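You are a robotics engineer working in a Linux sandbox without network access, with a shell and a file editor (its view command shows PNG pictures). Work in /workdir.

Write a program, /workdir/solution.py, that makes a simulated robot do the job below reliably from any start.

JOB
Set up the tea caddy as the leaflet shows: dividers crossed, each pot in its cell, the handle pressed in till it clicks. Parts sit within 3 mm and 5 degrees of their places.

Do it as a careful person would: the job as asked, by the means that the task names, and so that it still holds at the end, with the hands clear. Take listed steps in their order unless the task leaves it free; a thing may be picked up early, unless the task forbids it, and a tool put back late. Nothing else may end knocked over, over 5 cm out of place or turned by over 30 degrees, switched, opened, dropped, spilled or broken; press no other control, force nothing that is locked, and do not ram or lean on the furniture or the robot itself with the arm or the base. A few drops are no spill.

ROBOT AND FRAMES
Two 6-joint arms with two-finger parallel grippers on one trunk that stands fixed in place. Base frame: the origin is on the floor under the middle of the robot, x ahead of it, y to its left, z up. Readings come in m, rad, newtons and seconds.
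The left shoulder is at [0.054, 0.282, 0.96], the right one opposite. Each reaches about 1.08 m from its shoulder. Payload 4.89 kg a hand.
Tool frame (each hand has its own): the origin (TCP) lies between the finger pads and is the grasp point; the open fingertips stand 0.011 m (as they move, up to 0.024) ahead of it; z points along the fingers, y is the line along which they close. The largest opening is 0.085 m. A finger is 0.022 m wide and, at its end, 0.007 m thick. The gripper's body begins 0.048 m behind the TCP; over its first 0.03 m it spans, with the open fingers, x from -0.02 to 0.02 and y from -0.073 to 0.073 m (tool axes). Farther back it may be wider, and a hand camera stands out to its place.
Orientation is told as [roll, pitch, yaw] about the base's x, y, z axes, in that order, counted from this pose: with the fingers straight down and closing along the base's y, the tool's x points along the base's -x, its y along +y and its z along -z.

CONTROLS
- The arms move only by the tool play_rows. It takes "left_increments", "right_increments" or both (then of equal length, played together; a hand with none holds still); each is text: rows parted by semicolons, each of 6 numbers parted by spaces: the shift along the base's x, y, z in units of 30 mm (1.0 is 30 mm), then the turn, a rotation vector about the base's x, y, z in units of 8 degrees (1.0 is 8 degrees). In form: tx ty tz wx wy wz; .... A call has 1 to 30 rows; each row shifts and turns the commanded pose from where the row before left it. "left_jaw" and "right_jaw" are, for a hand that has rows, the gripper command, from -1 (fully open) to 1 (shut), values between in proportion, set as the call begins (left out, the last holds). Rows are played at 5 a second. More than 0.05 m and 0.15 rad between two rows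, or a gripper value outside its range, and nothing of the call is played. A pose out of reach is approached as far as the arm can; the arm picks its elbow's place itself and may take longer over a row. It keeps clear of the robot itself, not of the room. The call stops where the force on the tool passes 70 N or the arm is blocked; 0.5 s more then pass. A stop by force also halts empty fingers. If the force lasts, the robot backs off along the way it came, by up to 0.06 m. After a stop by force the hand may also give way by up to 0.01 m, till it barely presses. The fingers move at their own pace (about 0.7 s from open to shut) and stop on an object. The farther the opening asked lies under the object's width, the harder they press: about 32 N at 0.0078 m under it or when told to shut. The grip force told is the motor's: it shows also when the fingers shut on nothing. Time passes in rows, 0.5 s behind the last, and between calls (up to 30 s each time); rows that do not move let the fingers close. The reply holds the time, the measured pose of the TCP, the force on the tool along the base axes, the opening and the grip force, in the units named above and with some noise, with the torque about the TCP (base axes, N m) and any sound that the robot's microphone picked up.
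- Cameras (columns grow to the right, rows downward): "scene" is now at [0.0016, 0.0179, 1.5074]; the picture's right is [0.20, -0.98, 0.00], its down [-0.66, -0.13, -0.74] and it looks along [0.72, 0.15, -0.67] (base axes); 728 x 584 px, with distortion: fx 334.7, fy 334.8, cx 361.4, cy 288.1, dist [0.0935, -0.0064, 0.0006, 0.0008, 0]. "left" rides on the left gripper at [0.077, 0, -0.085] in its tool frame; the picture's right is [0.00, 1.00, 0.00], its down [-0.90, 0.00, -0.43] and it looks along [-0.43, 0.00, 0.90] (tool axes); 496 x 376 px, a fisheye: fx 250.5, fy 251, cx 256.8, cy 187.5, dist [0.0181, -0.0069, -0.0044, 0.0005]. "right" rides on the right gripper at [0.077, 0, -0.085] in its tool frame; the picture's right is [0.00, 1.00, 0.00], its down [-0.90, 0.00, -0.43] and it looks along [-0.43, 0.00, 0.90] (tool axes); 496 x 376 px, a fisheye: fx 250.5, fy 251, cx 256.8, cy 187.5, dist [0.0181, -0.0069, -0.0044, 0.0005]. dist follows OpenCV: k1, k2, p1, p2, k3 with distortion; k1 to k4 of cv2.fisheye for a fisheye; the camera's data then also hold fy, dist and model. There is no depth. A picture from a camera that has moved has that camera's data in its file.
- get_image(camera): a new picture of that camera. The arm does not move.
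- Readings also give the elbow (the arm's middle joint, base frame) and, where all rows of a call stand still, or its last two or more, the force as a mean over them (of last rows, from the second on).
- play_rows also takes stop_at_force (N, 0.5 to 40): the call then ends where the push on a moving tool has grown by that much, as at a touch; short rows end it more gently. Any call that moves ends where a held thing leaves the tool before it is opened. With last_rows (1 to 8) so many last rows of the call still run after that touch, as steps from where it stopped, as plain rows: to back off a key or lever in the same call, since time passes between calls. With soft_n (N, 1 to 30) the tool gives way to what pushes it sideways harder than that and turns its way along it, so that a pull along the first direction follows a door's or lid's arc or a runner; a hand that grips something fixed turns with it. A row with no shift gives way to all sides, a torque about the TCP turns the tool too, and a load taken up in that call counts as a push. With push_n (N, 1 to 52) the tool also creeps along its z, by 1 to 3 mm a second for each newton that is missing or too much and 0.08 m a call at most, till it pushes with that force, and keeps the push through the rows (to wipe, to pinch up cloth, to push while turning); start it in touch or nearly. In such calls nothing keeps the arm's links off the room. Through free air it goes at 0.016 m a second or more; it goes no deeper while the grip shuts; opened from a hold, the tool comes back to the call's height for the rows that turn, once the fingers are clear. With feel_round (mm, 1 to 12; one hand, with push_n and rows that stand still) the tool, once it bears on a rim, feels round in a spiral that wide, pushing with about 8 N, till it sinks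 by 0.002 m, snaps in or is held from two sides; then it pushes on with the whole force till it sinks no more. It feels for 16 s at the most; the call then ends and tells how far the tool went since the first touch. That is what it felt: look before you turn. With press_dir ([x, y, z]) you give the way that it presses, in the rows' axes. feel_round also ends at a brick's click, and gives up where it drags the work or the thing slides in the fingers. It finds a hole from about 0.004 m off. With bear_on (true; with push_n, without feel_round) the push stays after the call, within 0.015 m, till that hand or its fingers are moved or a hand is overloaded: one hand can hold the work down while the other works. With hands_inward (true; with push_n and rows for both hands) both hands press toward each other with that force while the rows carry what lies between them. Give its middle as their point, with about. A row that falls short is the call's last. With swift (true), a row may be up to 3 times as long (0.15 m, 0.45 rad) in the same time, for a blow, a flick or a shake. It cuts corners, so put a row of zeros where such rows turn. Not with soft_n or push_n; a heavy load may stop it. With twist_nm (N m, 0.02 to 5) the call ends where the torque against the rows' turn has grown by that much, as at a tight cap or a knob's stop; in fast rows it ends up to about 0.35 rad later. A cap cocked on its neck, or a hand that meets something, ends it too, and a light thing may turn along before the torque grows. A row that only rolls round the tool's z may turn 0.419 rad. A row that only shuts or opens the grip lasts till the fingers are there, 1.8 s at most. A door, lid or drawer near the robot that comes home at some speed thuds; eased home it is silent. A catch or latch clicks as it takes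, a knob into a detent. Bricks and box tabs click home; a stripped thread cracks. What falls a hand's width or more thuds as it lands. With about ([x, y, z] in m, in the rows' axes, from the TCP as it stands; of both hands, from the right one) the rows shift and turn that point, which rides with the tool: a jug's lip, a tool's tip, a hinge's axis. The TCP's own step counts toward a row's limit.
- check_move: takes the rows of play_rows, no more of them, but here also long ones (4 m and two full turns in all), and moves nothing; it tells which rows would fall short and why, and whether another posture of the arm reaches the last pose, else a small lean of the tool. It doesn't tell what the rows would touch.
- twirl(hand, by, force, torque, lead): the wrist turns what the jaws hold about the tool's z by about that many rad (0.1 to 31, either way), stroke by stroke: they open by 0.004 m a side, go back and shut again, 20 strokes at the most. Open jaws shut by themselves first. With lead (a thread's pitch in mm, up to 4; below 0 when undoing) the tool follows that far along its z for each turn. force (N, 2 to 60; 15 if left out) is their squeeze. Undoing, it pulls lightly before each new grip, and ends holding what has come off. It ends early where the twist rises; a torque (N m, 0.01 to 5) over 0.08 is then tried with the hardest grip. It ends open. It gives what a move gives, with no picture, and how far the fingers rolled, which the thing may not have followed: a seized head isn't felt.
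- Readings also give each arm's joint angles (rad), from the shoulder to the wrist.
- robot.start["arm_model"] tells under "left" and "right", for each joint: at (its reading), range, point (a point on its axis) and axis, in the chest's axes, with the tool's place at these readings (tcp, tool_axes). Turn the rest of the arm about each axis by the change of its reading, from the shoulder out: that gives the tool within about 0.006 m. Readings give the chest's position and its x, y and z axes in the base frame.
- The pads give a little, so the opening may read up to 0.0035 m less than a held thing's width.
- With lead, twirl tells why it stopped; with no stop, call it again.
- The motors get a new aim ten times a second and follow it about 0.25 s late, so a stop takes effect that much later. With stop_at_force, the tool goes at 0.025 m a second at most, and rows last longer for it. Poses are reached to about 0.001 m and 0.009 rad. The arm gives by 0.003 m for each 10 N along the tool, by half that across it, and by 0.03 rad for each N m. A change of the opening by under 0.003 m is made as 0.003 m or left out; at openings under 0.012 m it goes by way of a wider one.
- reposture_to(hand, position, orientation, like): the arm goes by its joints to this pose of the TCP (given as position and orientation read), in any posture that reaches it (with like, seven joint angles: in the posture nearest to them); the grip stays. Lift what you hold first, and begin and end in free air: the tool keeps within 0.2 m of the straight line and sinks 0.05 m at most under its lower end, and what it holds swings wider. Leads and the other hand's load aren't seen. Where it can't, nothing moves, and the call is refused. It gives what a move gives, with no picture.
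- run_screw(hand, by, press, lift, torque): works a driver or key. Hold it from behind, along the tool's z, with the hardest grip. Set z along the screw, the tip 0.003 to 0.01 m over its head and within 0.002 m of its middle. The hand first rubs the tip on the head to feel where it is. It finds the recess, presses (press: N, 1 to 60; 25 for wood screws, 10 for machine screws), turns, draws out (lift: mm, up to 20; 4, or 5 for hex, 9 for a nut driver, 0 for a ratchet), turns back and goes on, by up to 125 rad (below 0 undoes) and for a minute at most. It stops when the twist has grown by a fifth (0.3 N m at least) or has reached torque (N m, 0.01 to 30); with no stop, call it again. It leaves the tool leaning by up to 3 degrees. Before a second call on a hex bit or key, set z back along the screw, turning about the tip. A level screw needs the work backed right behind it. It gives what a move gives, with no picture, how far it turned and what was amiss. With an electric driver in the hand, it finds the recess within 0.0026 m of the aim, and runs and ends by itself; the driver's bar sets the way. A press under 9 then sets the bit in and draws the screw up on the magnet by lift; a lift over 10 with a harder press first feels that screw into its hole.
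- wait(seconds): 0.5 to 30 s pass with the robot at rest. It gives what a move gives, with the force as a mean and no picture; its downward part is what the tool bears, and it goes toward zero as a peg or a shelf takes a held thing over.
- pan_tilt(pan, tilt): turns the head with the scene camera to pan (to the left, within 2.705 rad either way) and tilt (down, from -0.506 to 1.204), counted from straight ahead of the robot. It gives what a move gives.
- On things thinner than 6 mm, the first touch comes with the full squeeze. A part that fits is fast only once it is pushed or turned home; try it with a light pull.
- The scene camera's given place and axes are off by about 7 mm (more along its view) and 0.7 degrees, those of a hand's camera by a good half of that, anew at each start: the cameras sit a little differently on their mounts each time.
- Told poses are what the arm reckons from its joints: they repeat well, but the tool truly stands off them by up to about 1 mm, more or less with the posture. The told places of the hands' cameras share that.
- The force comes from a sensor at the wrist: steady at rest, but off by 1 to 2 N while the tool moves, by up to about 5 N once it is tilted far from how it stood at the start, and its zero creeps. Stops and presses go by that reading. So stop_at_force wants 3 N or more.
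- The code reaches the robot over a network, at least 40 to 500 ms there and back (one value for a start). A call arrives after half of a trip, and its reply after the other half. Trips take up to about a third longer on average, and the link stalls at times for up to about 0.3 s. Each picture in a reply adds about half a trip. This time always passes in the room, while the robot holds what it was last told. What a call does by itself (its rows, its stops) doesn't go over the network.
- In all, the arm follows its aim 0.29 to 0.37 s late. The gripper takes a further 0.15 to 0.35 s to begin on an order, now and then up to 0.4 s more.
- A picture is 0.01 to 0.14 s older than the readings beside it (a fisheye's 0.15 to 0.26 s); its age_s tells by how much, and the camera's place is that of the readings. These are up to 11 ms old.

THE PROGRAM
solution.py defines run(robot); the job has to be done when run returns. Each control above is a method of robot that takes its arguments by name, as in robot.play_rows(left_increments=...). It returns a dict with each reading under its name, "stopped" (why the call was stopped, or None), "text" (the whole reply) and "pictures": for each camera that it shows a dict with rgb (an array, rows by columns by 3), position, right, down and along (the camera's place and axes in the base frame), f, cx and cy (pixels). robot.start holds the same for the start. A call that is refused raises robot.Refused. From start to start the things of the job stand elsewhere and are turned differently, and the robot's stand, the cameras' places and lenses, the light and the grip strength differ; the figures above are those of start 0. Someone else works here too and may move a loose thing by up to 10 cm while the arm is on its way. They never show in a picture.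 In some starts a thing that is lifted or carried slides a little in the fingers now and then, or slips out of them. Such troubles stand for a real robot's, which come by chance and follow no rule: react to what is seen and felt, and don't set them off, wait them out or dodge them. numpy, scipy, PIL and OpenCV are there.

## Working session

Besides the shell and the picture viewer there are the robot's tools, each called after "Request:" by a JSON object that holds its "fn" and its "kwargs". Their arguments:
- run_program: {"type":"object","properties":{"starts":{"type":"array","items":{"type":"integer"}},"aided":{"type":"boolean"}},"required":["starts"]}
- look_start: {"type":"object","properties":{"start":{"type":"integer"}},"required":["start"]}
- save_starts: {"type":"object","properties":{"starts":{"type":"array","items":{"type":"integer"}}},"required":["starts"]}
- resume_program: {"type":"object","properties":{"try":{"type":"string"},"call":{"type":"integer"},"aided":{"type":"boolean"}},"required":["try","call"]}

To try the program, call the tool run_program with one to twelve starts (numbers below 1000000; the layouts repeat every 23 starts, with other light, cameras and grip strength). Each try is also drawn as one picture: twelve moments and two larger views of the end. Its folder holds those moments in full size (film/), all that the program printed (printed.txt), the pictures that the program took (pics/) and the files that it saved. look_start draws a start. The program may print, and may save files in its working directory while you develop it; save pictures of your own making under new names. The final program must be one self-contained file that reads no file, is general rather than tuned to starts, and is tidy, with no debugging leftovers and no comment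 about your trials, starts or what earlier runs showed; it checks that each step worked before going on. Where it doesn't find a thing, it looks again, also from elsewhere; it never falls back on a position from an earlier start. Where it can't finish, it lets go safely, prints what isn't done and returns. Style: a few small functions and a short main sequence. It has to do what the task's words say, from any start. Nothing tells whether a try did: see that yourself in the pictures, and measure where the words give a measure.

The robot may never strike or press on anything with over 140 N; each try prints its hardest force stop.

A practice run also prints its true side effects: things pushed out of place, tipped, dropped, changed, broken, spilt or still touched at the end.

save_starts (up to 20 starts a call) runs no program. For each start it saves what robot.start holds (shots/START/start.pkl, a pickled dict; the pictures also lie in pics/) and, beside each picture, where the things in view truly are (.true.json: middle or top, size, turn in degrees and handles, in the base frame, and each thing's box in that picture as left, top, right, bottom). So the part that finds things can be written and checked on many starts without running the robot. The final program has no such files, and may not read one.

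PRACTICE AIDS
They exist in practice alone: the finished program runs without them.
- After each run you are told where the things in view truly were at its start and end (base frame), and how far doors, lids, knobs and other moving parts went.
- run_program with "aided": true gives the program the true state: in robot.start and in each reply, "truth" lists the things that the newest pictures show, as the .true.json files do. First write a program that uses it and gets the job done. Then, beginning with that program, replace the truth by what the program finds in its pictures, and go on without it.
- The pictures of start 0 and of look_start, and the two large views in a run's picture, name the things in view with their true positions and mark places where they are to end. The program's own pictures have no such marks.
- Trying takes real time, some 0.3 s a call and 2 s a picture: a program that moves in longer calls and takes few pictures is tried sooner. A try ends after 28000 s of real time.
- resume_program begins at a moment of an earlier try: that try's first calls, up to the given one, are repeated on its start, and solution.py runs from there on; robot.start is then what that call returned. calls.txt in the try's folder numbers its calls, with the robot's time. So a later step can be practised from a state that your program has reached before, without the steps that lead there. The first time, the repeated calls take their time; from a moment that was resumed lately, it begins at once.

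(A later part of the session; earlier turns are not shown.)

```bash
cd /workdir && cat src/b_vision.py src/c_arm.py
```

```text
# ---------------------------------------------------------------- pictures

GRID = 5 * MM
MOUNT_SLACK = (4 * MM, 4 * MM, 8 * MM, 0.007, 0.007, 0.007)
RESTING = (0.01, 0.01, 0.3 * MM, 0.0002, 0.0002, 0.1)
ROUGHLY = (0.01, 0.01, 4 * MM, 0.01, 0.01, 0.1)
LOOSELY = (0.01, 0.01, 0.01, 0.1, 0.1, 0.1)


class View:
    """A picture with its camera. `arm` is the arm that carries the camera, if any."""

    def __init__(self, picture, arm=None):
        self.picture, self.arm = picture, arm
        self.rgb = picture["rgb"].astype(np.float32)
        self.told = np.eye(4)
        axes = np.column_stack([picture[key] for key in ("right", "down", "along")])
        self.told[:3, :3], self.told[:3, 3] = Rotation.from_matrix(axes).as_matrix(), picture["position"]
        self.opening = arm.opening if arm else None
        self.free = self.unblocked()

    @property
    def camera(self):
        return self.told @ self.arm.correction if self.arm else self.told

    @property
    def eye(self):
        return self.camera[:3, 3]

    @property
    def tool(self):
        return self.told @ inv(self.arm.mount)

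    def lens(self, points):
        """Pixels of points that are given in the camera's frame."""
        x, y, z = np.moveaxis(points, -1, 0)
        k = self.picture["dist"]
        if self.picture["model"] == "fisheye":
            radius = np.hypot(x, y) + 1e-9
            angle = np.minimum(np.arctan2(radius, z), 1.6)
            gain = angle * np.polyval([k[3], k[2], k[1], k[0], 1], angle ** 2) / radius
            u, v = x * gain, y * gain
        else:
            x, y = (np.clip(a / np.maximum(z, MM), -2, 2) for a in (x, y))
            r2 = x * x + y * y
            gain = np.polyval([k[4], k[1], k[0], 1], r2)
            u = x * gain + 2 * k[2] * x * y + k[3] * (r2 + 2 * x * x)
            v = y * gain + 2 * k[3] * x * y + k[2] * (r2 + 2 * y * y)
        return np.stack([u * self.picture["f"] + self.picture["cx"],
                         v * self.picture["fy"] + self.picture["cy"]], -1)

    def pixels(self, points):
        return self.lens(apply(inv(self.camera), points))

    def covered(self, boxes, pose):
        """The pixels that boxes at a pose take up."""
        mask = np.zeros(self.rgb.shape[:2], np.uint8)
        for low, high in boxes:
            corners = np.array(list(itertools.product(*np.linspace(low, high, 3).T)))
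            cv2.fillConvexPoly(mask, cv2.convexHull(self.pixels(apply(pose, corners)).astype(np.int32)), 1)
        return mask > 0

    def unblocked(self):
        """The pixels that show neither the picture's border nor the camera's own gripper."""
        free = np.zeros(self.rgb.shape[:2], np.uint8)
        free[2:-2, 2:-2] = 1
        if self.arm:
            rows, columns = np.indices(free.shape)
            free[np.hypot(columns - self.picture["cx"], rows - self.picture["cy"]) > 1.04 * self.picture["f"]] = 0
            free[self.covered([b for b in gripper(round(self.opening / MM)).boxes if b[1, 0] < 0.06], self.tool)] = 0
        return cv2.erode(free, np.ones((5, 5), np.uint8)) > 0

    def sample(self, image, pixels, *layer):
        columns = np.clip(np.rint(pixels[..., 0]).astype(int), 0, image.shape[1] - 1)
        rows = np.clip(np.rint(pixels[..., 1]).astype(int), 0, image.shape[0] - 1)
        return image[(rows, columns) + layer]

    def shows(self, points, others=()):
        """Which of these points are in plain view."""
        seen = self.sample(self.free, self.pixels(points))
        for other in others:
            seen[seen] = ~other.hides(self.eye, points[seen])
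        return seen

    def tones(self):
        """Each pixel's colour against that of the table, in the terms of COLOURS."""
        logs = np.log(cv2.GaussianBlur(self.rgb, (0, 0), 1.0) + 4)
        tones = np.dstack([logs[..., 0] - logs[..., 1], logs[..., 2] - logs[..., 1], np.log(np.exp(logs).mean(2))])
        some = tones[self.free & (self.rgb.max(2) < 250)][::5]
        table = np.array([0.09, -0.22])
        for radius in (0.16, 0.1):
            pale = some[norm(some[:, :2] - table, axis=1) < radius]
            level = np.percentile(pale[:, 2], 80) if len(pale) > 100 else some[:, 2].max()
            if len(pale) > 100:
                table = np.median(pale[pale[:, 2] > level - 0.15, :2], axis=0)
        return tones - np.float32([*table, level])

    def likeness(self, colour):
        middle, spread = np.float32(COLOURS[colour])
        return np.exp(-0.5 * (((self.tones - middle) / spread) ** 2).sum(2) ** 1.5 / 4)

    def edges(self):
        """From 0 to 1: how clearly an edge crosses each of eight directions at each pixel."""
        smooth = cv2.GaussianBlur(self.rgb, (0, 0), 1.0)
        down, right = np.gradient(smooth, axis=(0, 1)) / (norm(smooth, axis=2, keepdims=True) + 40)
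        contrasts = np.dstack([norm(np.cos(a) * right + np.sin(a) * down, axis=2)
                               for a in np.arange(8, dtype=np.float32) * np.float32(np.pi / 8)])
        aligned = contrasts / (contrasts.max(2, keepdims=True) + 1e-6)
        return np.minimum(contrasts / 0.04, 1) * aligned ** 6

    def normals(self, points, tangents):
        """Pixels of outline points, the outline's normals there, and the normals' direction numbers."""
        pixels = self.pixels(points)
        normals = unit(self.pixels(points + tangents * MM) - pixels)[..., ::-1] * [1, -1]
        return pixels, normals, np.rint(np.arctan2(normals[..., 1], normals[..., 0]) * 8 / np.pi).astype(int) % 8

    def nearest_edges(self, pixels, normals, reach):
        """Offset (px) and weight of the best edge within reach along each normal."""
        steps = np.arange(-reach - 1.5, reach + 1.6, 0.5)
        profile = 0
        for aside in (-1.5, 0, 1.5):
            at = (pixels + aside * normals[:, ::-1] * [1, -1])[:, None] + steps[:, None] * normals[:, None]
            profile += cv2.remap(self.rgb, at.astype(np.float32), None, cv2.INTER_CUBIC) / 3
        slope = norm(profile[:, 3:] - profile[:, :-3], axis=2)
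        contrast = (slope / (norm(profile[:, 3:] + profile[:, :-3], axis=2) / 2 + 40))[:, 1:-1]
        offsets = steps[1:-4] + 0.75
        before, here, after = slope[:, :-2], slope[:, 1:-1], slope[:, 2:]
        peaks = np.where((here >= before) & (here > after) & (contrast > 0.03), np.minimum(contrast, 0.2), 0)
        best = np.arange(len(pixels)), (peaks * np.exp(-(offsets / reach) ** 2)).argmax(1)
        fine = 0.25 * (before - after) / np.minimum(before - 2 * here + after, -1e-6)
        return (offsets + fine.clip(-0.5, 0.5))[best], peaks[best] / 0.2


def visible_outline(view, shape, pose, others, most=2000):
    """The shape's outline points in plain view: in the shape's frame, then as in View.normals."""
    points, tangents = shape.outline(apply(inv(pose), view.eye), 1 + len(shape.points) // most)
    placed, tangents = apply(pose, points), tangents @ pose[:3, :3].T
    seen = norm(np.cross(unit(placed - view.eye), tangents), axis=1) > 0.2
    if others is not None:
        seen &= view.shows(placed, others)
    return (points[seen], *view.normals(placed[seen], tangents[seen]))


def fit(views, shape, start, slack, others=(), reaches=(6, 3, 1.5, 1.5), axes=np.eye(4), guesses=None):
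    """The pose near `start` that lays the shape's outline on the edges in the views.

    `slack` is how far it may be off, as shifts and turns about `axes`. With `guesses`, the pose
    as each view alone has it, the camera's place on its gripper is corrected too.
    """
    pivot = axes.copy()
    pivot[:3, 3] = apply(start, shape.middle)
    stiffness = 1 / np.r_[slack, MOUNT_SLACK if guesses else [1e-9] * 6] ** 2
    arm, state, pose = views[0].arm, np.zeros(12), start
    correction = arm.correction if guesses else None
    for stage, reach in enumerate(reaches):
        matches = []
        for view, guess in zip(views, guesses if guesses and not stage else itertools.repeat(pose)):
            points, pixels, normals, _ = visible_outline(view, shape, guess, others)
            if len(points):
                offsets, weights = view.nearest_edges(pixels, normals, reach if guess is pose else 1.5)
                matches.append((view, points, pixels + offsets[:, None] * normals, normals, weights))
        for _ in range(4):
            hessian, gradient = np.diag(stiffness), stiffness * state
            for view, points, targets, normals, weights in matches:
                seen = apply(inv(view.camera) @ pose, points)
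                pixels = view.lens(seen)
                misses = ((pixels - targets) * normals).sum(1)
                pull = np.column_stack([((view.lens(seen + d) - pixels) * normals).sum(1) / 1e-5
                                        for d in np.eye(3) * 1e-5])
                turned = pull @ (inv(view.camera) @ pivot)[:3, :3]
                levers = apply(inv(pivot) @ pose, points) - state[:3]
                jacobian = np.hstack([turned, np.cross(levers, turned), -pull, -np.cross(seen, pull)])
                trust = 2 * weights / (1 + (misses / (0.3 * reach)) ** 2)
                hessian = hessian + jacobian.T @ (jacobian * trust[:, None])
                gradient = gradient + jacobian.T @ (misses * trust)
            state -= np.linalg.solve(hessian, gradient)
            pose = pivot @ frame(*state[:6]) @ inv(pivot) @ start
            if guesses:
                arm.correction = correction @ frame(*state[6:])
    return pose


def share_in_view(view, thing, others):
    """The share of a thing's outline on the camera's side that nothing else hides."""
    seen, whole = (len(visible_outline(view, thing.shape, thing.pose, hiding, 400)[0]) for hiding in (others, None))
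    return seen / max(1, whole)


def agreement(view, thing, others=()):
    """From 0 to 1: how well the view bears out that the thing is at its pose."""
    points, pixels, normals, directions = visible_outline(view, thing.shape, thing.pose, others)
    core = apply(thing.pose, thing.shape.core)
    core = core[view.shows(core, others)]
    if len(points) < 30 or len(core) < 2 or share_in_view(view, thing, others) < 0.2:
        return 0.0
    offsets, weights = view.nearest_edges(pixels, normals, 2.5)
    met = (weights > 0) * np.exp(-(offsets / 1.2) ** 2) * np.minimum(2 * view.sample(view.edges, pixels, directions), 1)
    colour = view.sample(view.likeness(thing.colour), view.pixels(core)).mean()
    return met.sum() / (len(met) + 10) * min(1.0, colour / 0.6)


def colour_scores(view, thing, centre, radius, stances):
    """How well the colour suits each stance at each point of a grid around `centre`."""
    likeness = view.likeness(thing.colour) * view.free
    margin, size = 26, 2 * round(radius / GRID) + 1
    ground = centre + grid(radius + margin * GRID, GRID)

    @functools.cache
    def layer(height):
        return view.sample(likeness, view.pixels(ground + [0, 0, height * GRID])).reshape(size + 2 * margin, -1)

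    core = thing.shape.core[::1 + len(thing.shape.core) // 32]
    return np.array([np.mean([layer(k)[i:i + size, j:j + size] for i, j, k in cells], axis=0)
                     for cells in (np.rint(apply(s, core) / GRID).astype(int) + [margin, margin, 0] for s in stances)])


def candidates(view, thing, centre, radius, stances, count=5):
    """The likeliest rough poses of a thing that stands in one of `stances` around `centre`."""
    tiles = 2 * round(radius / (9 * GRID)) + 1
    colours = colour_scores(view, thing, centre, (9 * tiles - 1) / 2 * GRID, stances)
    colours = colours.reshape(-1, tiles, 9, tiles, 9).swapaxes(2, 3).reshape(-1, 81)
    spread = int(np.clip(0.003 * view.picture["f"] / norm(view.eye - centre), 1, 6))
    edges = cv2.dilate(view.edges, np.ones((2 * spread + 1,) * 2, np.uint8))
    edges[~view.free] = 0.4
    places = list(itertools.product(stances, centre + 9 * grid(tiles // 2 * GRID, GRID)))
    shifts, found, best = grid(4 * GRID, GRID), [], colours.max(1)
    for index in np.argsort(-best)[:min(300, (best > max(0.3, min(0.6, 0.75 * best.max()))).sum())]:
        pose = frame(*places[index][1]) @ places[index][0]
        points, _, _, directions = visible_outline(view, thing.shape, pose, None, most=200)
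        shape = view.sample(edges, view.pixels(apply(pose, points) + shifts[:, None]), directions)
        scores = shape.mean(1) * np.minimum(colours[index] / 0.7, 1)
        found.append((scores.max(), frame(*shifts[scores.argmax()]) @ pose))
    return [pose for _, pose in sorted(found, key=cost_of)[-count:]]


def upright(thing, span=np.pi):
    """Stances of a standing thing, turned by up to `span` from its known heading."""
    steps = int(min(span, np.pi / len(thing.shape.turns)) / (5.9 * DEG)) * (thing.shape is not POT)
    return [frame(yaw=heading(thing.pose) + step * 6 * DEG) for step in range(-steps, steps + 1)]


def search(view, thing, centre, radius, stances, others):
    """The agreement and pose of the best match for a thing in one view; its known pose is favoured."""
    known, matches = thing.pose, []
    slack = ROUGHLY if view.arm and not view.arm.calibrated else RESTING
    resting = on_table(known)
    for guess in [resting] + candidates(view, thing, centre, radius, stances):
        thing.pose = fit([view], thing.shape, guess, slack, others)
        matches.append((agreement(view, thing, others) - 0.04 * (guess is not resting), thing.pose))
    thing.pose = known
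    return max(matches, key=cost_of)


def clues(view, thing, others):
    """A view's edges, spread out, and its likeness to a thing's colour; dimmed where others explain them."""
    known, likeness = np.zeros(view.edges.shape, np.uint8), view.likeness(thing.colour)
    for other in others:
        _, pixels, _, directions = visible_outline(view, other.shape, other.pose, [o for o in others if o is not other])
        for turn in (-1, 0, 1):
            known[(*np.rint(pixels).astype(int).T[::-1], (directions + turn) % 8)] = 1
        if other.colour == thing.colour:
            likeness[view.covered(other.shape.boxes, other.pose)] *= 0.5
    edges = view.edges * (1 - np.float32(0.7) * cv2.dilate(known, np.ones((4, 4), np.uint8)))
    edges = sum(cv2.dilate(edges, np.ones((size, size), np.uint8)) for size in (1, 3, 7, 13)) / 4
    edges[~view.free], likeness[~view.free] = 0.3, 0.4
    return edges, likeness


@functools.cache
def outlines(shape):
    """Many bearings, and for each the shape's outline from there: points about its middle, and tangents."""
    bearings = unit(np.random.default_rng(0).normal(size=(400, 3)))
    seen = [np.array(shape.outline(shape.middle + 0.3 * bearing)) for bearing in bearings]
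    seen = np.array([outline[:, np.linspace(0, outline.shape[1] - 1, 56).astype(int)] for outline in seen])
    seen[:, 0] -= shape.middle
    return bearings, seen


def rate(view, edges, likeness, shape, turns, middles):
    """A quick stand-in for the agreement, for many poses at once."""
    bearings, seen = outlines(shape)
    turning, middles = turns.as_matrix().swapaxes(1, 2), middles[:, None]
    seen = seen[(turns.inv().apply(view.eye - middles[:, 0]) @ bearings.T).argmax(1)] @ turning[:, None]
    pixels, _, directions = view.normals(seen[:, 0] + middles, seen[:, 1])
    colours = view.sample(likeness, view.pixels((shape.core - shape.middle) @ turning + middles))
    sunk = np.clip((TABLE_HEIGHT - (seen[:, 0] + middles)[..., 2].min(1)) / 0.01, 0, 1)
    return view.sample(edges, pixels, directions).mean(1) * np.minimum(colours.mean(1) / 0.7, 1) * (1 - sunk ** 2)


def scatter(random, shape, centre, radius, count):
    """Random turns and middles of a shape around `centre`. Most of them lie or stand on the table."""
    rolls = random.choice([0, 90, 90, 90], count) * DEG
    askew = random.normal(size=(count, 3)) * random.choice([0.02, 0.2, 1.2], (count, 1))
    turns = Rotation.from_euler("xz", np.c_[rolls, random.uniform(0, 2 * np.pi, count)]) * Rotation.from_rotvec(askew)
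    lowest = (turns.as_matrix()[:, 2] @ (shape.points[::10] - shape.middle).T).min(1)
    heights = TABLE_HEIGHT - lowest + random.choice([0, 0, 0, 10, 10, 30, 52, 70], count) * MM
    return turns, np.c_[centre[:2] + random.uniform(-radius, radius, (count, 2)), heights]


def tumbled(views, thing, centre, radius, others):
    """The likeliest rough poses of a thing that lies in any way around `centre`. Random guesses climb."""
    random, shape = np.random.default_rng(1), thing.shape
    evidence = [(view, *clues(view, thing, others)) for view in views]

    def rating(turns, middles):
        return np.hstack([sum(rate(*clue, shape, turns[i:i + 2000], middles[i:i + 2000]) for clue in evidence)
                          for i in range(0, len(turns), 2000)])

    turns, middles = scatter(random, shape, centre, radius, 60000)
    scores = rating(turns, middles)
    for count, rounds in ((2500, 8), (800, 20), (250, 40), (80, 80)):
        best = np.argsort(-scores)[:count]
        turns, middles, scores = turns[best], middles[best], scores[best]
        for _ in range(rounds):
            steps = random.normal(size=(2, count, 3)) * 0.1 ** random.random((2, count, 1))
            tried = turns * Rotation.from_rotvec(0.3 * steps[0] * (1 if shape is POT else [2, 0.5, 0.5]))
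            moved = middles + 0.01 * steps[1]
            new = rating(tried, moved)
            better = new > scores
            turns[better], middles[better], scores[better] = tried[better], moved[better], new[better]
    poses = [shifted(np.eye(4), middles[i], turns[i].as_rotvec()) @ frame(*-shape.middle) for i in np.argsort(-scores)]
    return distinct(poses, lambda pose: np.r_[apply(pose, shape.middle), 0.03 * abs(pose[:3, 2])], 6 * MM)[:6]


def distinct(items, place_of, apart):
    """The items whose places lie apart from those of the items before them."""
    kept = []
    for item in items:
        if all(norm(place_of(item) - place_of(other)) > apart for other in kept):
            kept.append(item)
    return kept


def best_fit(views, thing, guesses, others, slack=LOOSELY):
    """The agreement and pose of the best fit from these guesses, each also tried upside down."""
    known, matches = thing.pose, []
    flip = frame(*thing.shape.middle, roll=np.pi) @ frame(*-thing.shape.middle)
    for guess, side in itertools.product(guesses, (np.eye(4), flip)):
        thing.pose = fit(views, thing.shape, guess @ side, slack, others)
        scores = sorted(agreement(view, thing, others) for view in views)
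        matches.append((np.mean(scores[len(views) // 3:]), thing.pose))
    thing.pose = known
    return max(matches, key=cost_of)


def lettering(view, wall, others):
    """How much the middle of a long wall varies along its length; None if it can't be seen well."""
    face = np.array([[(x, -64.6, z) for x in range(-60, 61)] for z in range(16, 38)]) * MM
    points = apply(wall, face)
    seen = view.shows(points.reshape(-1, 3), others).reshape(points.shape[:2]).all(0)
    if -unit(view.eye - points.mean((0, 1))) @ wall[:3, 1] < 0.22 or seen.sum() < 45:
        return None
    patch = np.log(cv2.remap(view.rgb[..., 0], view.pixels(points).astype(np.float32), None, cv2.INTER_CUBIC) + 10)
    detail = ndimage.gaussian_filter(patch, (2, 1)) - ndimage.gaussian_filter(patch, (2, 6))
    note('patch', patch, seen)  # dbg
    return np.percentile(np.abs(detail[:, seen]).max(0), 50)


# ---------------------------------------------------------------- the arms

class Arm:
    """An arm with its gripper and camera. `aim` is the pose that it was last told to take."""

    def __init__(self, robot, hand):
        self.robot, self.hand, self.side = robot, hand, 1 if hand == "left" else -1
        self.base = np.array([0.06, 0.42 * self.side, 0.96])
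        self.read(robot.start)
        self.aim = self.pose
        self.mount = inv(self.pose) @ View(robot.start["pictures"][hand]).told
        self.correction, self.calibrated, self.held_width = np.eye(4), False, np.inf
        self.swing_limit = self.posture(self.pose)[0] if hand == "left" else np.inf
        swing = self.posture(self.pose)[0] - (hand == "right") * 25 * DEG
        self.rest = frame(*self.base[:2], self.pose[2, 3], yaw=swing) @ frame(0.35, -0.1333 * self.side) @ DOWN

    def read(self, reply):
        self.reply = reply
        self.pose = frame(*reply[self.hand + "_position"], *reply[self.hand + "_orientation"]) @ DOWN
        self.opening = reply[self.hand + "_width"]

    def posture(self, pose):
        """The swing of the arm's plane, the arm's stretch, the tool's lean and the tool's yaw."""
        along = pose[:3, 2]
        wrist = pose[:3, 3] - 0.2422 * along - self.base
        swing = np.arctan2(wrist[1], wrist[0]) + self.side * np.arcsin(min(1, 0.1333 / norm(wrist[:2])))
        normal = np.array([-np.sin(swing), np.cos(swing), 0])
        stretch = norm(wrist - 0.0997 * unit(np.cross(along, normal)) + 0.1333 * self.side * normal)
        lean = unit(np.cross([0, 0, -1], along)) * np.arccos(np.clip(-along[2], -1, 1))
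        yaw = heading(Rotation.from_rotvec(-lean).as_matrix() @ (pose @ DOWN)[:3, :3])
        return swing, stretch, lean, swing + wrap(yaw - swing)

    def strain(self, pose):
        """How awkward a pose is; infinite if it is out of reach or swings the arm toward the wall."""
        swing, stretch, lean, yaw = self.posture(pose)
        if stretch > 0.805 or norm(lean) > 52 * DEG or abs(yaw - swing) > 140 * DEG or swing > self.swing_limit:
            return np.inf
        return norm(lean) + 0.15 * (yaw - swing) ** 2 + 12 * max(0, stretch - 0.77)

    def line(self, start, end, step=0.04):
        """The poses of the rows from one pose to another. The wrist never winds past its back."""
        first, last = (np.r_[pose[:3, 3], np.hstack(self.posture(pose)[2:])] for pose in (start, end))
        count = max(norm((last - first)[:3]) / step, (norm((last - first)[3:6]) + abs(last - first)[6]) / 0.13)
        return [shifted(frame(yaw=state[6]) @ DOWN, state[:3], state[3:6])
                for state in np.linspace(first, last, int(count) + 2)[1:]]

    def go(self, *goals, opening=None, step=0.04, still=2, **options):
        """Moves through these poses, then stands still for some rows. False if it was stopped."""
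        poses = [self.aim]
        for goal in goals:
            poses += self.line(poses[-1], goal, step)
        poses += [poses[-1]] * still
        if opening is not None:
            options[self.hand + "_jaw"] = float(np.clip(1 - 2 * opening / 0.085, -1, 1))
        while len(poses) > 1:
            batch, poses = poses[:31], poses[30:]
            rows = (np.r_[(b - a)[:3, 3] / 0.03, turn_between(a, b) / (8 * DEG)] for a, b in itertools.pairwise(batch))
            text = ";".join(" ".join(f"{value:.5f}" for value in row) for row in rows)
            self.read(self.robot.play_rows(**{self.hand + "_increments": text}, **options))
            note('go', self, batch[-1], options)  # dbg
            if self.reply["stopped"] or "out of reach" in self.reply["text"]:
                self.aim = self.pose
                return False
            self.aim = batch[-1]
        share = 1.0 if "push_n" in options else 0.65 if still > 1 else 0.0
        self.aim = shifted(self.aim, share * (self.pose - self.aim)[:3, 3], share * turn_between(self.aim, self.pose))
        return True

    def settle(self, goal, tries):
        """Takes a pose closely. The arm skips tiny moves, so it comes by way of a larger one."""
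        for _ in range(tries):
            if not self.go(raised(goal, 6 * MM) @ frame(yaw=0.03), goal, step=0.025):
                raise Mishap(f"the {self.hand} hand was stopped")
            if norm((self.pose - goal)[:2, 3]) < 0.45 * MM and norm(turn_between(goal, self.pose) * [1, 1, 2]) < 0.006:
                return

    def probe(self, *shifts, force=4, step=2 * MM):
        """Shifts the hand slowly, by one shift after another, until it touches something."""
        goals = [frame(*shift) @ self.aim for shift in np.cumsum(shifts, axis=0)]
        self.go(*goals, step=step, still=1, stop_at_force=force)

    def sink(self, height, **manner):
        self.probe((height - self.pose[2, 3]) * UP, **manner)

    @property
    def holds_on(self):
        return abs(self.opening - self.held_width) < 3 * MM

    def look(self):
        return View(self.robot.get_image(camera=self.hand)["pictures"][self.hand], self)

    def vantage(self, point, distance, twist=0.0, aside=0.0, lean=0.0):
        """A pose in reach that points the hand at `point`, leaning no more than it must."""
        outward = np.arctan2(*(point - self.base)[1::-1])
        for lean, inward in itertools.product(np.arange(lean, 50 * DEG, 5 * DEG), (0, 0.04, 0.08, 0.12)):
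            pose = frame(*point, pitch=-lean, yaw=outward) @ frame(yaw=twist) @ DOWN @ frame(aside, 0, -distance)
            pose[1, 3] -= inward * self.side
            if self.strain(raised(pose, 0.02)) < np.inf:
                return pose
        return None
```

```bash
cd /workdir && cat src/d_scene.py
```

```text
# ---------------------------------------------------------------- knowing where things are

SURE, LIKELY = 0.5, 0.36
LYING = (0.01, 0.01, 0.2 * MM, 0.003, 0.003, 0.1)
ON_THE_TABLE = (0.02, 0.02, 1e-5, 1e-5, 1e-5, 0.1)


class Scene:
    """The arms, the things on the table as last seen, and the latest view."""

    def __init__(self, robot):
        self.robot, self.spread, self.view = robot, None, None
        self.left, self.right = self.arms = Arm(robot, "left"), Arm(robot, "right")
        self.caddy, self.rack = Thing("caddy", CADDY, "oak"), Thing("rack", RACK, "beech")
        self.parts = leaflet()
        for part in self.parts:
            if part.slot is not None:
                part.carrier, part.seat, part.local = self.rack, part.slot, part.slot
        self.things = [self.caddy, self.rack] + self.parts

    def others(self, thing):
        return [other for other in self.things if other is not thing]

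    def riders(self, carrier):
        return [part for part in self.parts if part.carrier is carrier]

    def partner(self, arm):
        return self.right if arm is self.left else self.left

    def sought(self, thing):
        """What to look for, and what may hide it. Wooden parts count as one with their carrier."""
        riders = [part for part in self.riders(thing) if part.shape is not POT]
        boxes = [np.sort(apply(part.seat, b), axis=0).round(6) for part in riders for b in part.shape.boxes]
        if not riders:
            return thing, self.others(thing)
        if thing is self.rack:
            laden = Thing(thing.name, Blocks([*boxes, RACK.boxes[0]], boxes, RACK.turns, 3 * MM), riders[0].colour)
        else:
            laden = Thing(thing.name, Blocks([*CADDY.boxes, *boxes], RIM), thing.colour)
        laden.pose = thing.pose
        return laden, [other for other in self.others(thing) if other not in riders]

    def match(self, views, thing, centre, radius, span=np.pi, least=SURE):
        """Takes over a standing thing's pose from the view that shows it best. False if none does."""
        sought, others = self.sought(thing)
        centre, stances = np.array([*centre[:2], TABLE_HEIGHT]), upright(thing, span)
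        score, pose = max((search(view, sought, centre, radius, stances, others) for view in views), key=cost_of)
        note('match', views, thing, score, pose, radius)  # dbg
        if score > least:
            thing.pose = on_table(pose)
        return score > least

    def follow(self, view, thing):
        """Finds a loose thing at or near its known pose."""
        if thing in self.parts and not thing.stands:
            score, pose = best_fit([view], thing, [thing.pose], self.others(thing), LYING)
            note('match', [view], thing, score, pose, 0)  # dbg
            thing.pose = pose if score > LIKELY else thing.pose
            return score > LIKELY
        return any(self.match([view], thing, thing.middle, *manner)
                   for manner in ((0.02, 6 * DEG), (0.13, 40 * DEG), (0.02, 6 * DEG, LIKELY)))

    def look(self, arm, focus=None):
        """Takes a picture and keeps up with the loose things in it, the one in focus aside."""
        view = self.view = arm.look()
        note('view', view, self)  # dbg
        for thing in self.things:
            if thing.carrier or thing is focus or norm(thing.middle - view.eye) > 0.4 or not arm.calibrated:
                continue
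            sought, others = self.sought(thing)
            if share_in_view(view, sought, others) > 0.6 and agreement(view, sought, others) < SURE:
                self.follow(view, thing)
        return view

    def around(self, arm, point, distance, turn=0.0):
        """New views of a point from several sides."""
        for twist, lean, aside in ((-90, 0, 0.06), (0, 10, 0.06), (90, 0, 0.06), (30, 25, -0.03)):
            pose = arm.vantage(point, distance, turn + twist * DEG, aside, lean * DEG)
            if pose is not None:
                travel(self, arm, pose, opening=0.085)
                yield self.look(arm)

    def lookouts(self, centre):
        """New views of a place on the table, from one standpoint after another."""
        arm = next((arm for arm in self.arms if self.riders(arm)), self.left)
        for shift in ((0, 0), (0, -0.15), (0, 0.15), (-0.15, 0), (0.15, 0)):
            pose = arm.vantage(np.array([*(centre[:2] + shift), TABLE_HEIGHT]), 0.22, aside=0.03)
            if pose is not None:
                travel(self, arm, pose, opening=None if self.riders(arm) else 0.085)
                yield self.look(arm)
        travel(self, arm, arm.rest)
        yield View(self.robot.get_image(camera="scene")["pictures"]["scene"])

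    def find(self, thing, centre, radius):
        """Looks for a standing thing from several places until it is found."""
        if not any(self.match([view], thing, centre, radius) for view in self.lookouts(centre)):
            raise Stuck(f"the {thing.name} was not found")

    def find_lost(self, part, guesses):
        """Looks for a part that may lie in any way: where it was lost, then farther off."""
        others, last = self.others(part), part.middle[:2]
        part.carrier, part.local = None, frame(*last, -9)
        for shift in ((0, 0), (0, -0.22), (-0.18, 0), (0.18, 0), (0, 0.22), (0, -0.44), (0, 0)):
            centre = np.array([*(last + shift), TABLE_HEIGHT])
            views = list(self.around(self.left, centre, 0.2))
            if len(views) < 2:
                continue
            score, pose = best_fit(views, part, guesses + tumbled(views, part, centre, 0.2, others), others)
            note('tumbled', views, part, score, pose, centre)  # dbg
            if score > LIKELY:
                part.pose = pose
                return
        raise Stuck(f"the {part.name} was not found")

    def confirm(self, arm, thing):
        """Looks at a loose thing from where the hand is. True if it is still about where it was."""
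        known, view = thing.pose, self.look(arm, thing)
        if self.follow(view, thing):
            return norm((thing.pose - known)[:3, 3]) < 0.012 and norm(turn_between(known, thing.pose)) < 5 * DEG
        if thing in self.parts:
            raise Mishap(f"the {thing.name} is not where it was")
        self.find(thing, thing.middle, 0.2)
        return False

    def refine(self, part, slack, axes):
        """Fits a part that rides on something to the latest view. Returns the agreement."""
        part.pose = fit([self.view], part.shape, part.pose, slack, self.others(part), axes=axes)
        note('refine', self, part, slack)  # dbg
        return agreement(self.view, part, self.others(part))


def survey(scene):
    """Finds all things, calibrates the left camera and tells the caddy's front from its back."""
    pictures, left = scene.robot.start["pictures"], scene.left
    head = View(pictures["scene"])
    views = [head] + [View(pictures[arm.hand], arm) for arm in scene.arms]
    ahead = head.camera[:3, 2]
    middle = head.eye + ahead * (TABLE_HEIGHT - head.eye[2]) / ahead[2]
    loose = [thing for thing in scene.things if not thing.carrier]
    for thing in [thing for thing in loose if not scene.match(views, thing, middle, 0.5)]:
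        scene.find(thing, middle, 0.5)
    views = calibrate(scene, left)
    for thing in loose[1:]:
        scene.match(views, thing, thing.middle, 0.02, 6 * DEG)
    face_front(scene, views)
    left.swing_limit = left.posture(raised(scene.parts[-1].pose, 0.1) @ DOWN)[0] + 1.5 * DEG
    scene.spread = Delaunay([thing.middle[:2] for thing in loose])


def align(scene, views, start, along):
    """Fits the caddy and the camera's mount together, from a guess at the mount's error along the view."""
    arm, (whole, others) = views[0].arm, scene.sought(scene.caddy)
    arm.correction, whole.pose = frame(z=along), start
    guesses = [search(view, whole, start[:3, 3], 0.02, upright(whole, 6 * DEG), others)[1] for view in views]
    whole.pose = fit(views, whole.shape, start, ON_THE_TABLE, others, (20, 3, 1.5, 1.5), guesses=guesses)
    scores = [agreement(view, whole, others) for view in views]
    note('calibrated', arm, whole, scores, along)  # dbg
    return np.mean(scores) * (min(scores) > LIKELY), arm.correction, whole.pose


def calibrate(scene, arm):
    """Finds how the camera truly sits on its gripper, from views of the caddy. Returns the views."""
    for _ in range(3):
        start = scene.caddy.pose
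        square = wrap(4 * (heading(start) - np.arctan2(*(start[:3, 3] - arm.base)[1::-1]))) / 4
        views = list(scene.around(arm, apply(start, 0.05 * UP), 0.08, square))
        if len(views) > 2:
            fits = [align(scene, views, start, along * MM) for along in (-20, -10, 0, 10, 20)]
            score, arm.correction, scene.caddy.pose = max(fits, key=cost_of)
            if score > SURE:
                arm.calibrated = True
                return views
        arm.correction, scene.caddy.pose = np.eye(4), start
        scene.find(scene.caddy, start[:3, 3], 0.3)
    raise Stuck("the caddy could not be measured")


def face_front(scene, views):
    """Turns the caddy's pose so that its lettered wall is the front."""
    caddy, votes = scene.caddy, 0.0
    for view, (turn, sign) in itertools.product(views, ((0.0, 1), (np.pi, -1))):
        marks = lettering(view, caddy.pose @ frame(yaw=turn), scene.others(caddy))
        note('lettering', turn, marks, heading(caddy.pose))  # dbg
        if marks is not None:
            votes += sign * np.log(marks / 0.055)
    if votes < 0:
        caddy.pose = caddy.pose @ frame(yaw=np.pi)
```

```bash
cd /workdir && cat src/e_plan.py
```

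```text
# ---------------------------------------------------------------- travelling

def skyline(things):
    """For each centimetre of the table, the height that clears everything near it."""
    heights = np.full((256, 256), TABLE_HEIGHT + 0.072)
    for thing in things:
        np.maximum.at(heights, tuple(np.rint(thing.points[:, :2].T / 0.01).astype(int) % 256), thing.points[:, 2])
    return ndimage.maximum_filter(heights, 7, mode="wrap") + 0.014


def headroom(heights, body, pose):
    """How far a pose must be raised for these points of the hand to pass over everything."""
    points = apply(pose, body)
    return max(0.0, (heights[tuple(np.rint(points[:, :2].T / 0.01).astype(int) % 256)] - points[:, 2]).max())


def hand_points(opening, shape=None, pose=None):
    points = gripper(round(opening / MM)).points[::3]
    return points if shape is None else np.vstack([points, apply(pose, shape.points[::5])])


def travel(scene, arm, goal, opening=None, alone=True):
    """Lifts the hand, takes it over everything in its way, and ends at a safe height over `goal`."""
    other, load = scene.partner(arm), scene.riders(arm)
    if alone and norm((other.aim - other.rest)[:3, 3]) > 0.02:
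        travel(scene, other, other.rest, alone=False)
    heights = skyline([thing for thing in scene.things if thing.carrier not in scene.arms])
    body = hand_points(opening or arm.opening, *[item for part in load for item in (part.shape, part.local)])
    for _ in range(3):
        lift = headroom(heights, body, arm.aim)
        if lift > 0.02 and opening:
            arm.go(raised(arm.aim, lift), step=0.025, still=0)
            lift = 0.0
        start, end = raised(arm.aim, lift), raised(goal, headroom(heights, body, goal))
        rise = [raised(arm.aim, by) for by in (0.004, 0.014, 0.034) if by < lift] + [start] * (2 if lift > 0.01 else 0)
        poses = arm.line(start, end)
        lifts = ndimage.maximum_filter1d([headroom(heights, body, pose) for pose in poses], 3)
        over = [raised(pose, by) for pose, by in zip(poses[:-1], lifts)]
        arrived = arm.go(*rise, *over, end, opening=opening, step=0.048)
        if load and not arm.holds_on:
            raise Mishap(f"the {load[0].name} slipped out")
        if arrived:
            return
    raise Mishap(f"the {arm.hand} arm did not get through")


# ---------------------------------------------------------------- planning

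MEETING_POINT = np.array([0.72, 0.02, TABLE_HEIGHT + 0.1])
HANDLE_ASIDE = frame(0, -61 * MM, 8 * MM)
RELEASE = 10 * MM

# `tool` is the tool's pose in the part's frame. The fingers tip a divider in its slot by `rock`
# where the hand needs the room. A target is a place on a carrier or, with none, on the table;
# its `depth` is how far the part goes in there.
Grip = collections.namedtuple("Grip", "cost tool width opening rock", defaults=[np.eye(4)])
Target = collections.namedtuple("Target", "carrier place depth", defaults=[0.0])


def pose_of(target):
    return target.carrier.pose @ target.place if target.carrier else target.place


def hand_at(tool, opening):
    hand = Thing("hand", gripper(round(opening / MM)), None)
    hand.pose = tool
    return hand


def clearance(scene, part, tool, opening):
    """The least gap between the gripper and anything but the part."""
    hand = hand_at(tool, opening)
    points = apply(tool, hand.shape.points)
    points = points[points[:, 2] < TABLE_HEIGHT + 0.135]
    gaps = [0.02, *(points[:, 2] - TABLE_HEIGHT)]
    for other in scene.others(part):
        if len(points) and min(gaps) > 0 and norm(other.middle - tool[:3, 3]) < 0.3:
            gaps.append(other.distance(points).min())
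            if gaps[-1] < 0.02:
                gaps.append(hand.distance(other.points).min())
    return min(gaps)


def holds(shape):
    """The grips by which a standing shape is set in its place, leaning more or less along the pads."""
    handling = HANDLING[shape]
    for lean, along in itertools.product(np.array([0, 10, 20, 30, 40, 45, -15, -30, -45]) * DEG, handling.places):
        tips = frame(along, 0, handling.tips + 0.011 * abs(np.sin(lean)), pitch=-lean)
        yield Grip(8 * abs(along), tips @ DOWN @ frame(z=-fingertip(handling.width)), handling.width, handling.opening)


@functools.cache
def pinches(shape):
    """Grips from all sides of a shape."""
    grips, closing = [], {"x": frame(yaw=np.pi / 2), "y": np.eye(4), "z": frame(roll=np.pi / 2)}
    for rank, (axis, width, xs, zs, depths) in enumerate(PINCHES[shape]):
        shut, width = gripper(round(width) + 2), width * MM
        turns = shape.turns[::2] if shape is POT and axis == "y" else (0.0, np.pi)
        for x, z, depth, angle in itertools.product({*xs, *np.negative(xs)}, zs, depths, np.arange(24) * 15 * DEG):
            tool = frame(x * MM, 0, z * MM) @ closing[axis] @ frame(pitch=angle) @ frame(z=depth * MM - fingertip(width))
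            cost = 0.15 * rank + 0.4 * (depth < depths[0]) + 0.003 * abs(x)
            for turn in turns:
                turned = frame(yaw=turn) @ tool if len(turns) > 2 else tool @ frame(yaw=turn)
                if shut.distance(apply(inv(turned), shape.points[::4])).min() > 0:
                    grips.append(Grip(cost, turned, width, min(width + 0.016, 0.085)))
    return sorted(grips, key=cost_of)


def best_turn(scene, arm, part, pose, tool, opening, heights):
    """The cost and turn of the best of a symmetric part's like poses, for a hand that holds it so."""
    best = (np.inf, None)
    body = hand_points(opening, part.shape, inv(tool))
    turns = [(arm.strain(pose @ frame(yaw=turn) @ tool), frame(yaw=turn)) for turn in part.shape.turns]
    for strain, turn in sorted(turns, key=cost_of):
        if strain >= best[0]:
            break
        hand = pose @ turn @ tool
        cost = max(strain, arm.strain(raised(hand, headroom(heights, body, hand))))
        if cost < best[0]:
            gap = clearance(scene, part, hand, opening)
            best = min(best, (cost + max(0, 0.8 - gap / 0.012) if gap > MM else np.inf, turn), key=cost_of)
    return best


def best_grip(scene, arm, part, target):
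    """The least awkward grip by which an arm takes a part straight to a target, or None."""
    best, heights, end = Grip(np.inf, None, 0, 0), skyline(scene.others(part)), pose_of(target)
    rolls = [0.0]
    if part.shape in (SHORT, LONG) and tilt(part.pose) < 15 * DEG:
        rolls += [angle * DEG - np.arcsin(part.pose[2, 1]) for angle in (-6, 0, 6)]
    for grip, roll in itertools.product(holds(part.shape), rolls):
        rock, cost = frame(z=6 * MM, roll=roll) @ frame(z=-6 * MM), grip.cost + abs(roll)
        start = part.pose @ rock
        least = [min(arm.strain(pose @ frame(yaw=turn) @ grip.tool) for turn in part.shape.turns) for pose in (start, end)]
        if cost + sum(least) < best.cost:
            take, turn = best_turn(scene, arm, part, start, grip.tool, grip.opening, heights)
            cost += take + best_turn(scene, arm, part, end, grip.tool, grip.width + RELEASE, heights)[0]
            if cost < best.cost:
                best = grip._replace(cost=cost, tool=turn @ grip.tool, rock=rock)
    return best if best.cost < np.inf else None


def setters(scene, part):
    """The arms that may set a part in place. The left one, whose camera is calibrated, comes first."""
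    return scene.arms if part.shape is POT else [scene.left]


def free_spots(scene, part):
    """Roomy spots on the table, in between the places where the things stood."""
    ground = np.array([*scene.caddy.middle[:2], TABLE_HEIGHT]) + grid(0.4, 0.02)
    ground = ground[scene.spread.find_simplex(ground[:, :2]) >= 0]
    room = np.min([other.distance(ground + 0.015 * UP) for other in scene.others(part)], axis=0)
    costs = norm(ground - MEETING_POINT, axis=1) / 5 - np.minimum(room, 0.08)
    return distinct([ground[i] for i in np.argsort(costs) if room[i] > 0.035], np.array, 0.05)[:6]


def stopovers(scene, part):
    """Targets where a part can wait: free spots for a pot, free slots of the rack for the others."""
    if part.shape is POT:
        return [Target(None, frame(*spot)) for spot in free_spots(scene, part)]
    slots = [HANDLE_ASIDE, part.slot] if part.shape is HANDLE else [part.slot, scene.parts[1].slot]
    taken = [rider.local[1, 3] for rider in scene.riders(scene.rack)]
    return [Target(scene.rack, slot) for slot in slots if all(abs(slot[1, 3] - y) > 0.02 for y in taken)]


def meeting(scene, shape, grips):
    """The pose in which both hands can hold a shape by their grips (a dict by arm), or None."""
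    left, right = (grips[arm].tool for arm in scene.arms)
    if not -0.2 < left[:3, 2] @ right[:3, 2] < 0.4 or norm((left - right)[:3, 3]) < 0.035:
        return None
    up, across = -unit(left[:3, 2] + right[:3, 2]), unit(right[:3, 2] - left[:3, 2])
    pose = np.eye(4)
    pose[:3, :3] = np.cross(across, up), across, up
    pose[:3, 3] = MEETING_POINT - apply(pose, (left + right)[:3, 3] / 2)
    heights = skyline([thing for thing in scene.things if thing.carrier not in scene.arms])
    pose = raised(pose, headroom(heights, np.vstack([shape.points[::5], apply(left, hand_points(0.04)),
                                                     apply(right, hand_points(0.04))]), pose))
    for arm, back in itertools.product(scene.arms, (0.1, 0.0, 0.03)):
        mine, other = grips[arm], grips[scene.partner(arm)]
        hand = hand_at(mine.tool @ frame(z=-back), mine.opening + RELEASE)
        if arm.strain(pose @ hand.pose) == np.inf:
            return None
        if back < 0.1 and hand.distance(hand_at(other.tool, other.opening).points).min() < 8 * MM:
            return None
    return pose


def passes(scene, part, arm, grip, finals):
    """The steps that take a part from this grip to one of `finals` by way of the other hand, or None."""
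    other = scene.partner(arm)
    for final in finals[other]:
        if meeting(scene, part.shape, {arm: grip, other: final}) is not None:
            return [(other, final)]
    for helping in pinches(part.shape):
        if helping.cost < 0.4 and meeting(scene, part.shape, {arm: grip, other: helping}) is not None:
            for final in finals[arm]:
                if meeting(scene, part.shape, {arm: final, other: helping}) is not None:
                    return [(other, helping), (arm, final)]
    return None


def approach(tool):
    """The steepest way up along the pads of a tool."""
    return unit(UP - tool[2, 1] * tool[:3, 1])


def plan_rescue(scene, part, targets):
    """Steps that pinch a fallen part and pass it from hand to hand until it is held rightly, or None."""
    finals, heights = {arm: [] for arm in scene.arms}, skyline(scene.others(part))
    for arm, grip in itertools.product(setters(scene, part), sorted(holds(part.shape), key=cost_of)[:5]):
        if any(best_turn(scene, arm, part, pose_of(target), grip.tool, grip.width + RELEASE, heights)[0] < np.inf
               for target in targets):
            finals[arm] += [grip._replace(tool=frame(yaw=turn) @ grip.tool) for turn in part.shape.turns]
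    options = [(grip.cost + arm.strain(part.pose @ grip.tool) + (not arm.calibrated), arm, grip)
               for arm in scene.arms for grip in pinches(part.shape)]
    for cost, arm, grip in sorted(options, key=cost_of):
        tool = part.pose @ grip.tool
        if cost < np.inf and arm.strain(raised(tool, 0.09)) < np.inf and has_room(scene, part, tool, grip.opening):
            steps = passes(scene, part, arm, grip, finals)
            if steps:
                return [(arm, grip), *steps]
    return None


def has_room(scene, part, tool, opening):
    """Whether the open hand can come down to this pose."""
    return all(clearance(scene, part, frame(*back * approach(tool)) @ tool, opening) > 0.5 * MM for back in (0, 0.025))


def plan(scene, part, target):
    """The steps, each an arm and its grip, that take a part to a target or to a stopover."""
    targets = [target] + stopovers(scene, part)
    for goal, arm in itertools.product(targets[:1 if part.carrier else None], setters(scene, part)):
        grip = best_grip(scene, arm, part, goal)
        if grip:
            return [(arm, grip)]
    steps = plan_rescue(scene, part, targets)
    if not steps:
        raise Stuck(f"no way was found to move the {part.name}")
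    return steps
```

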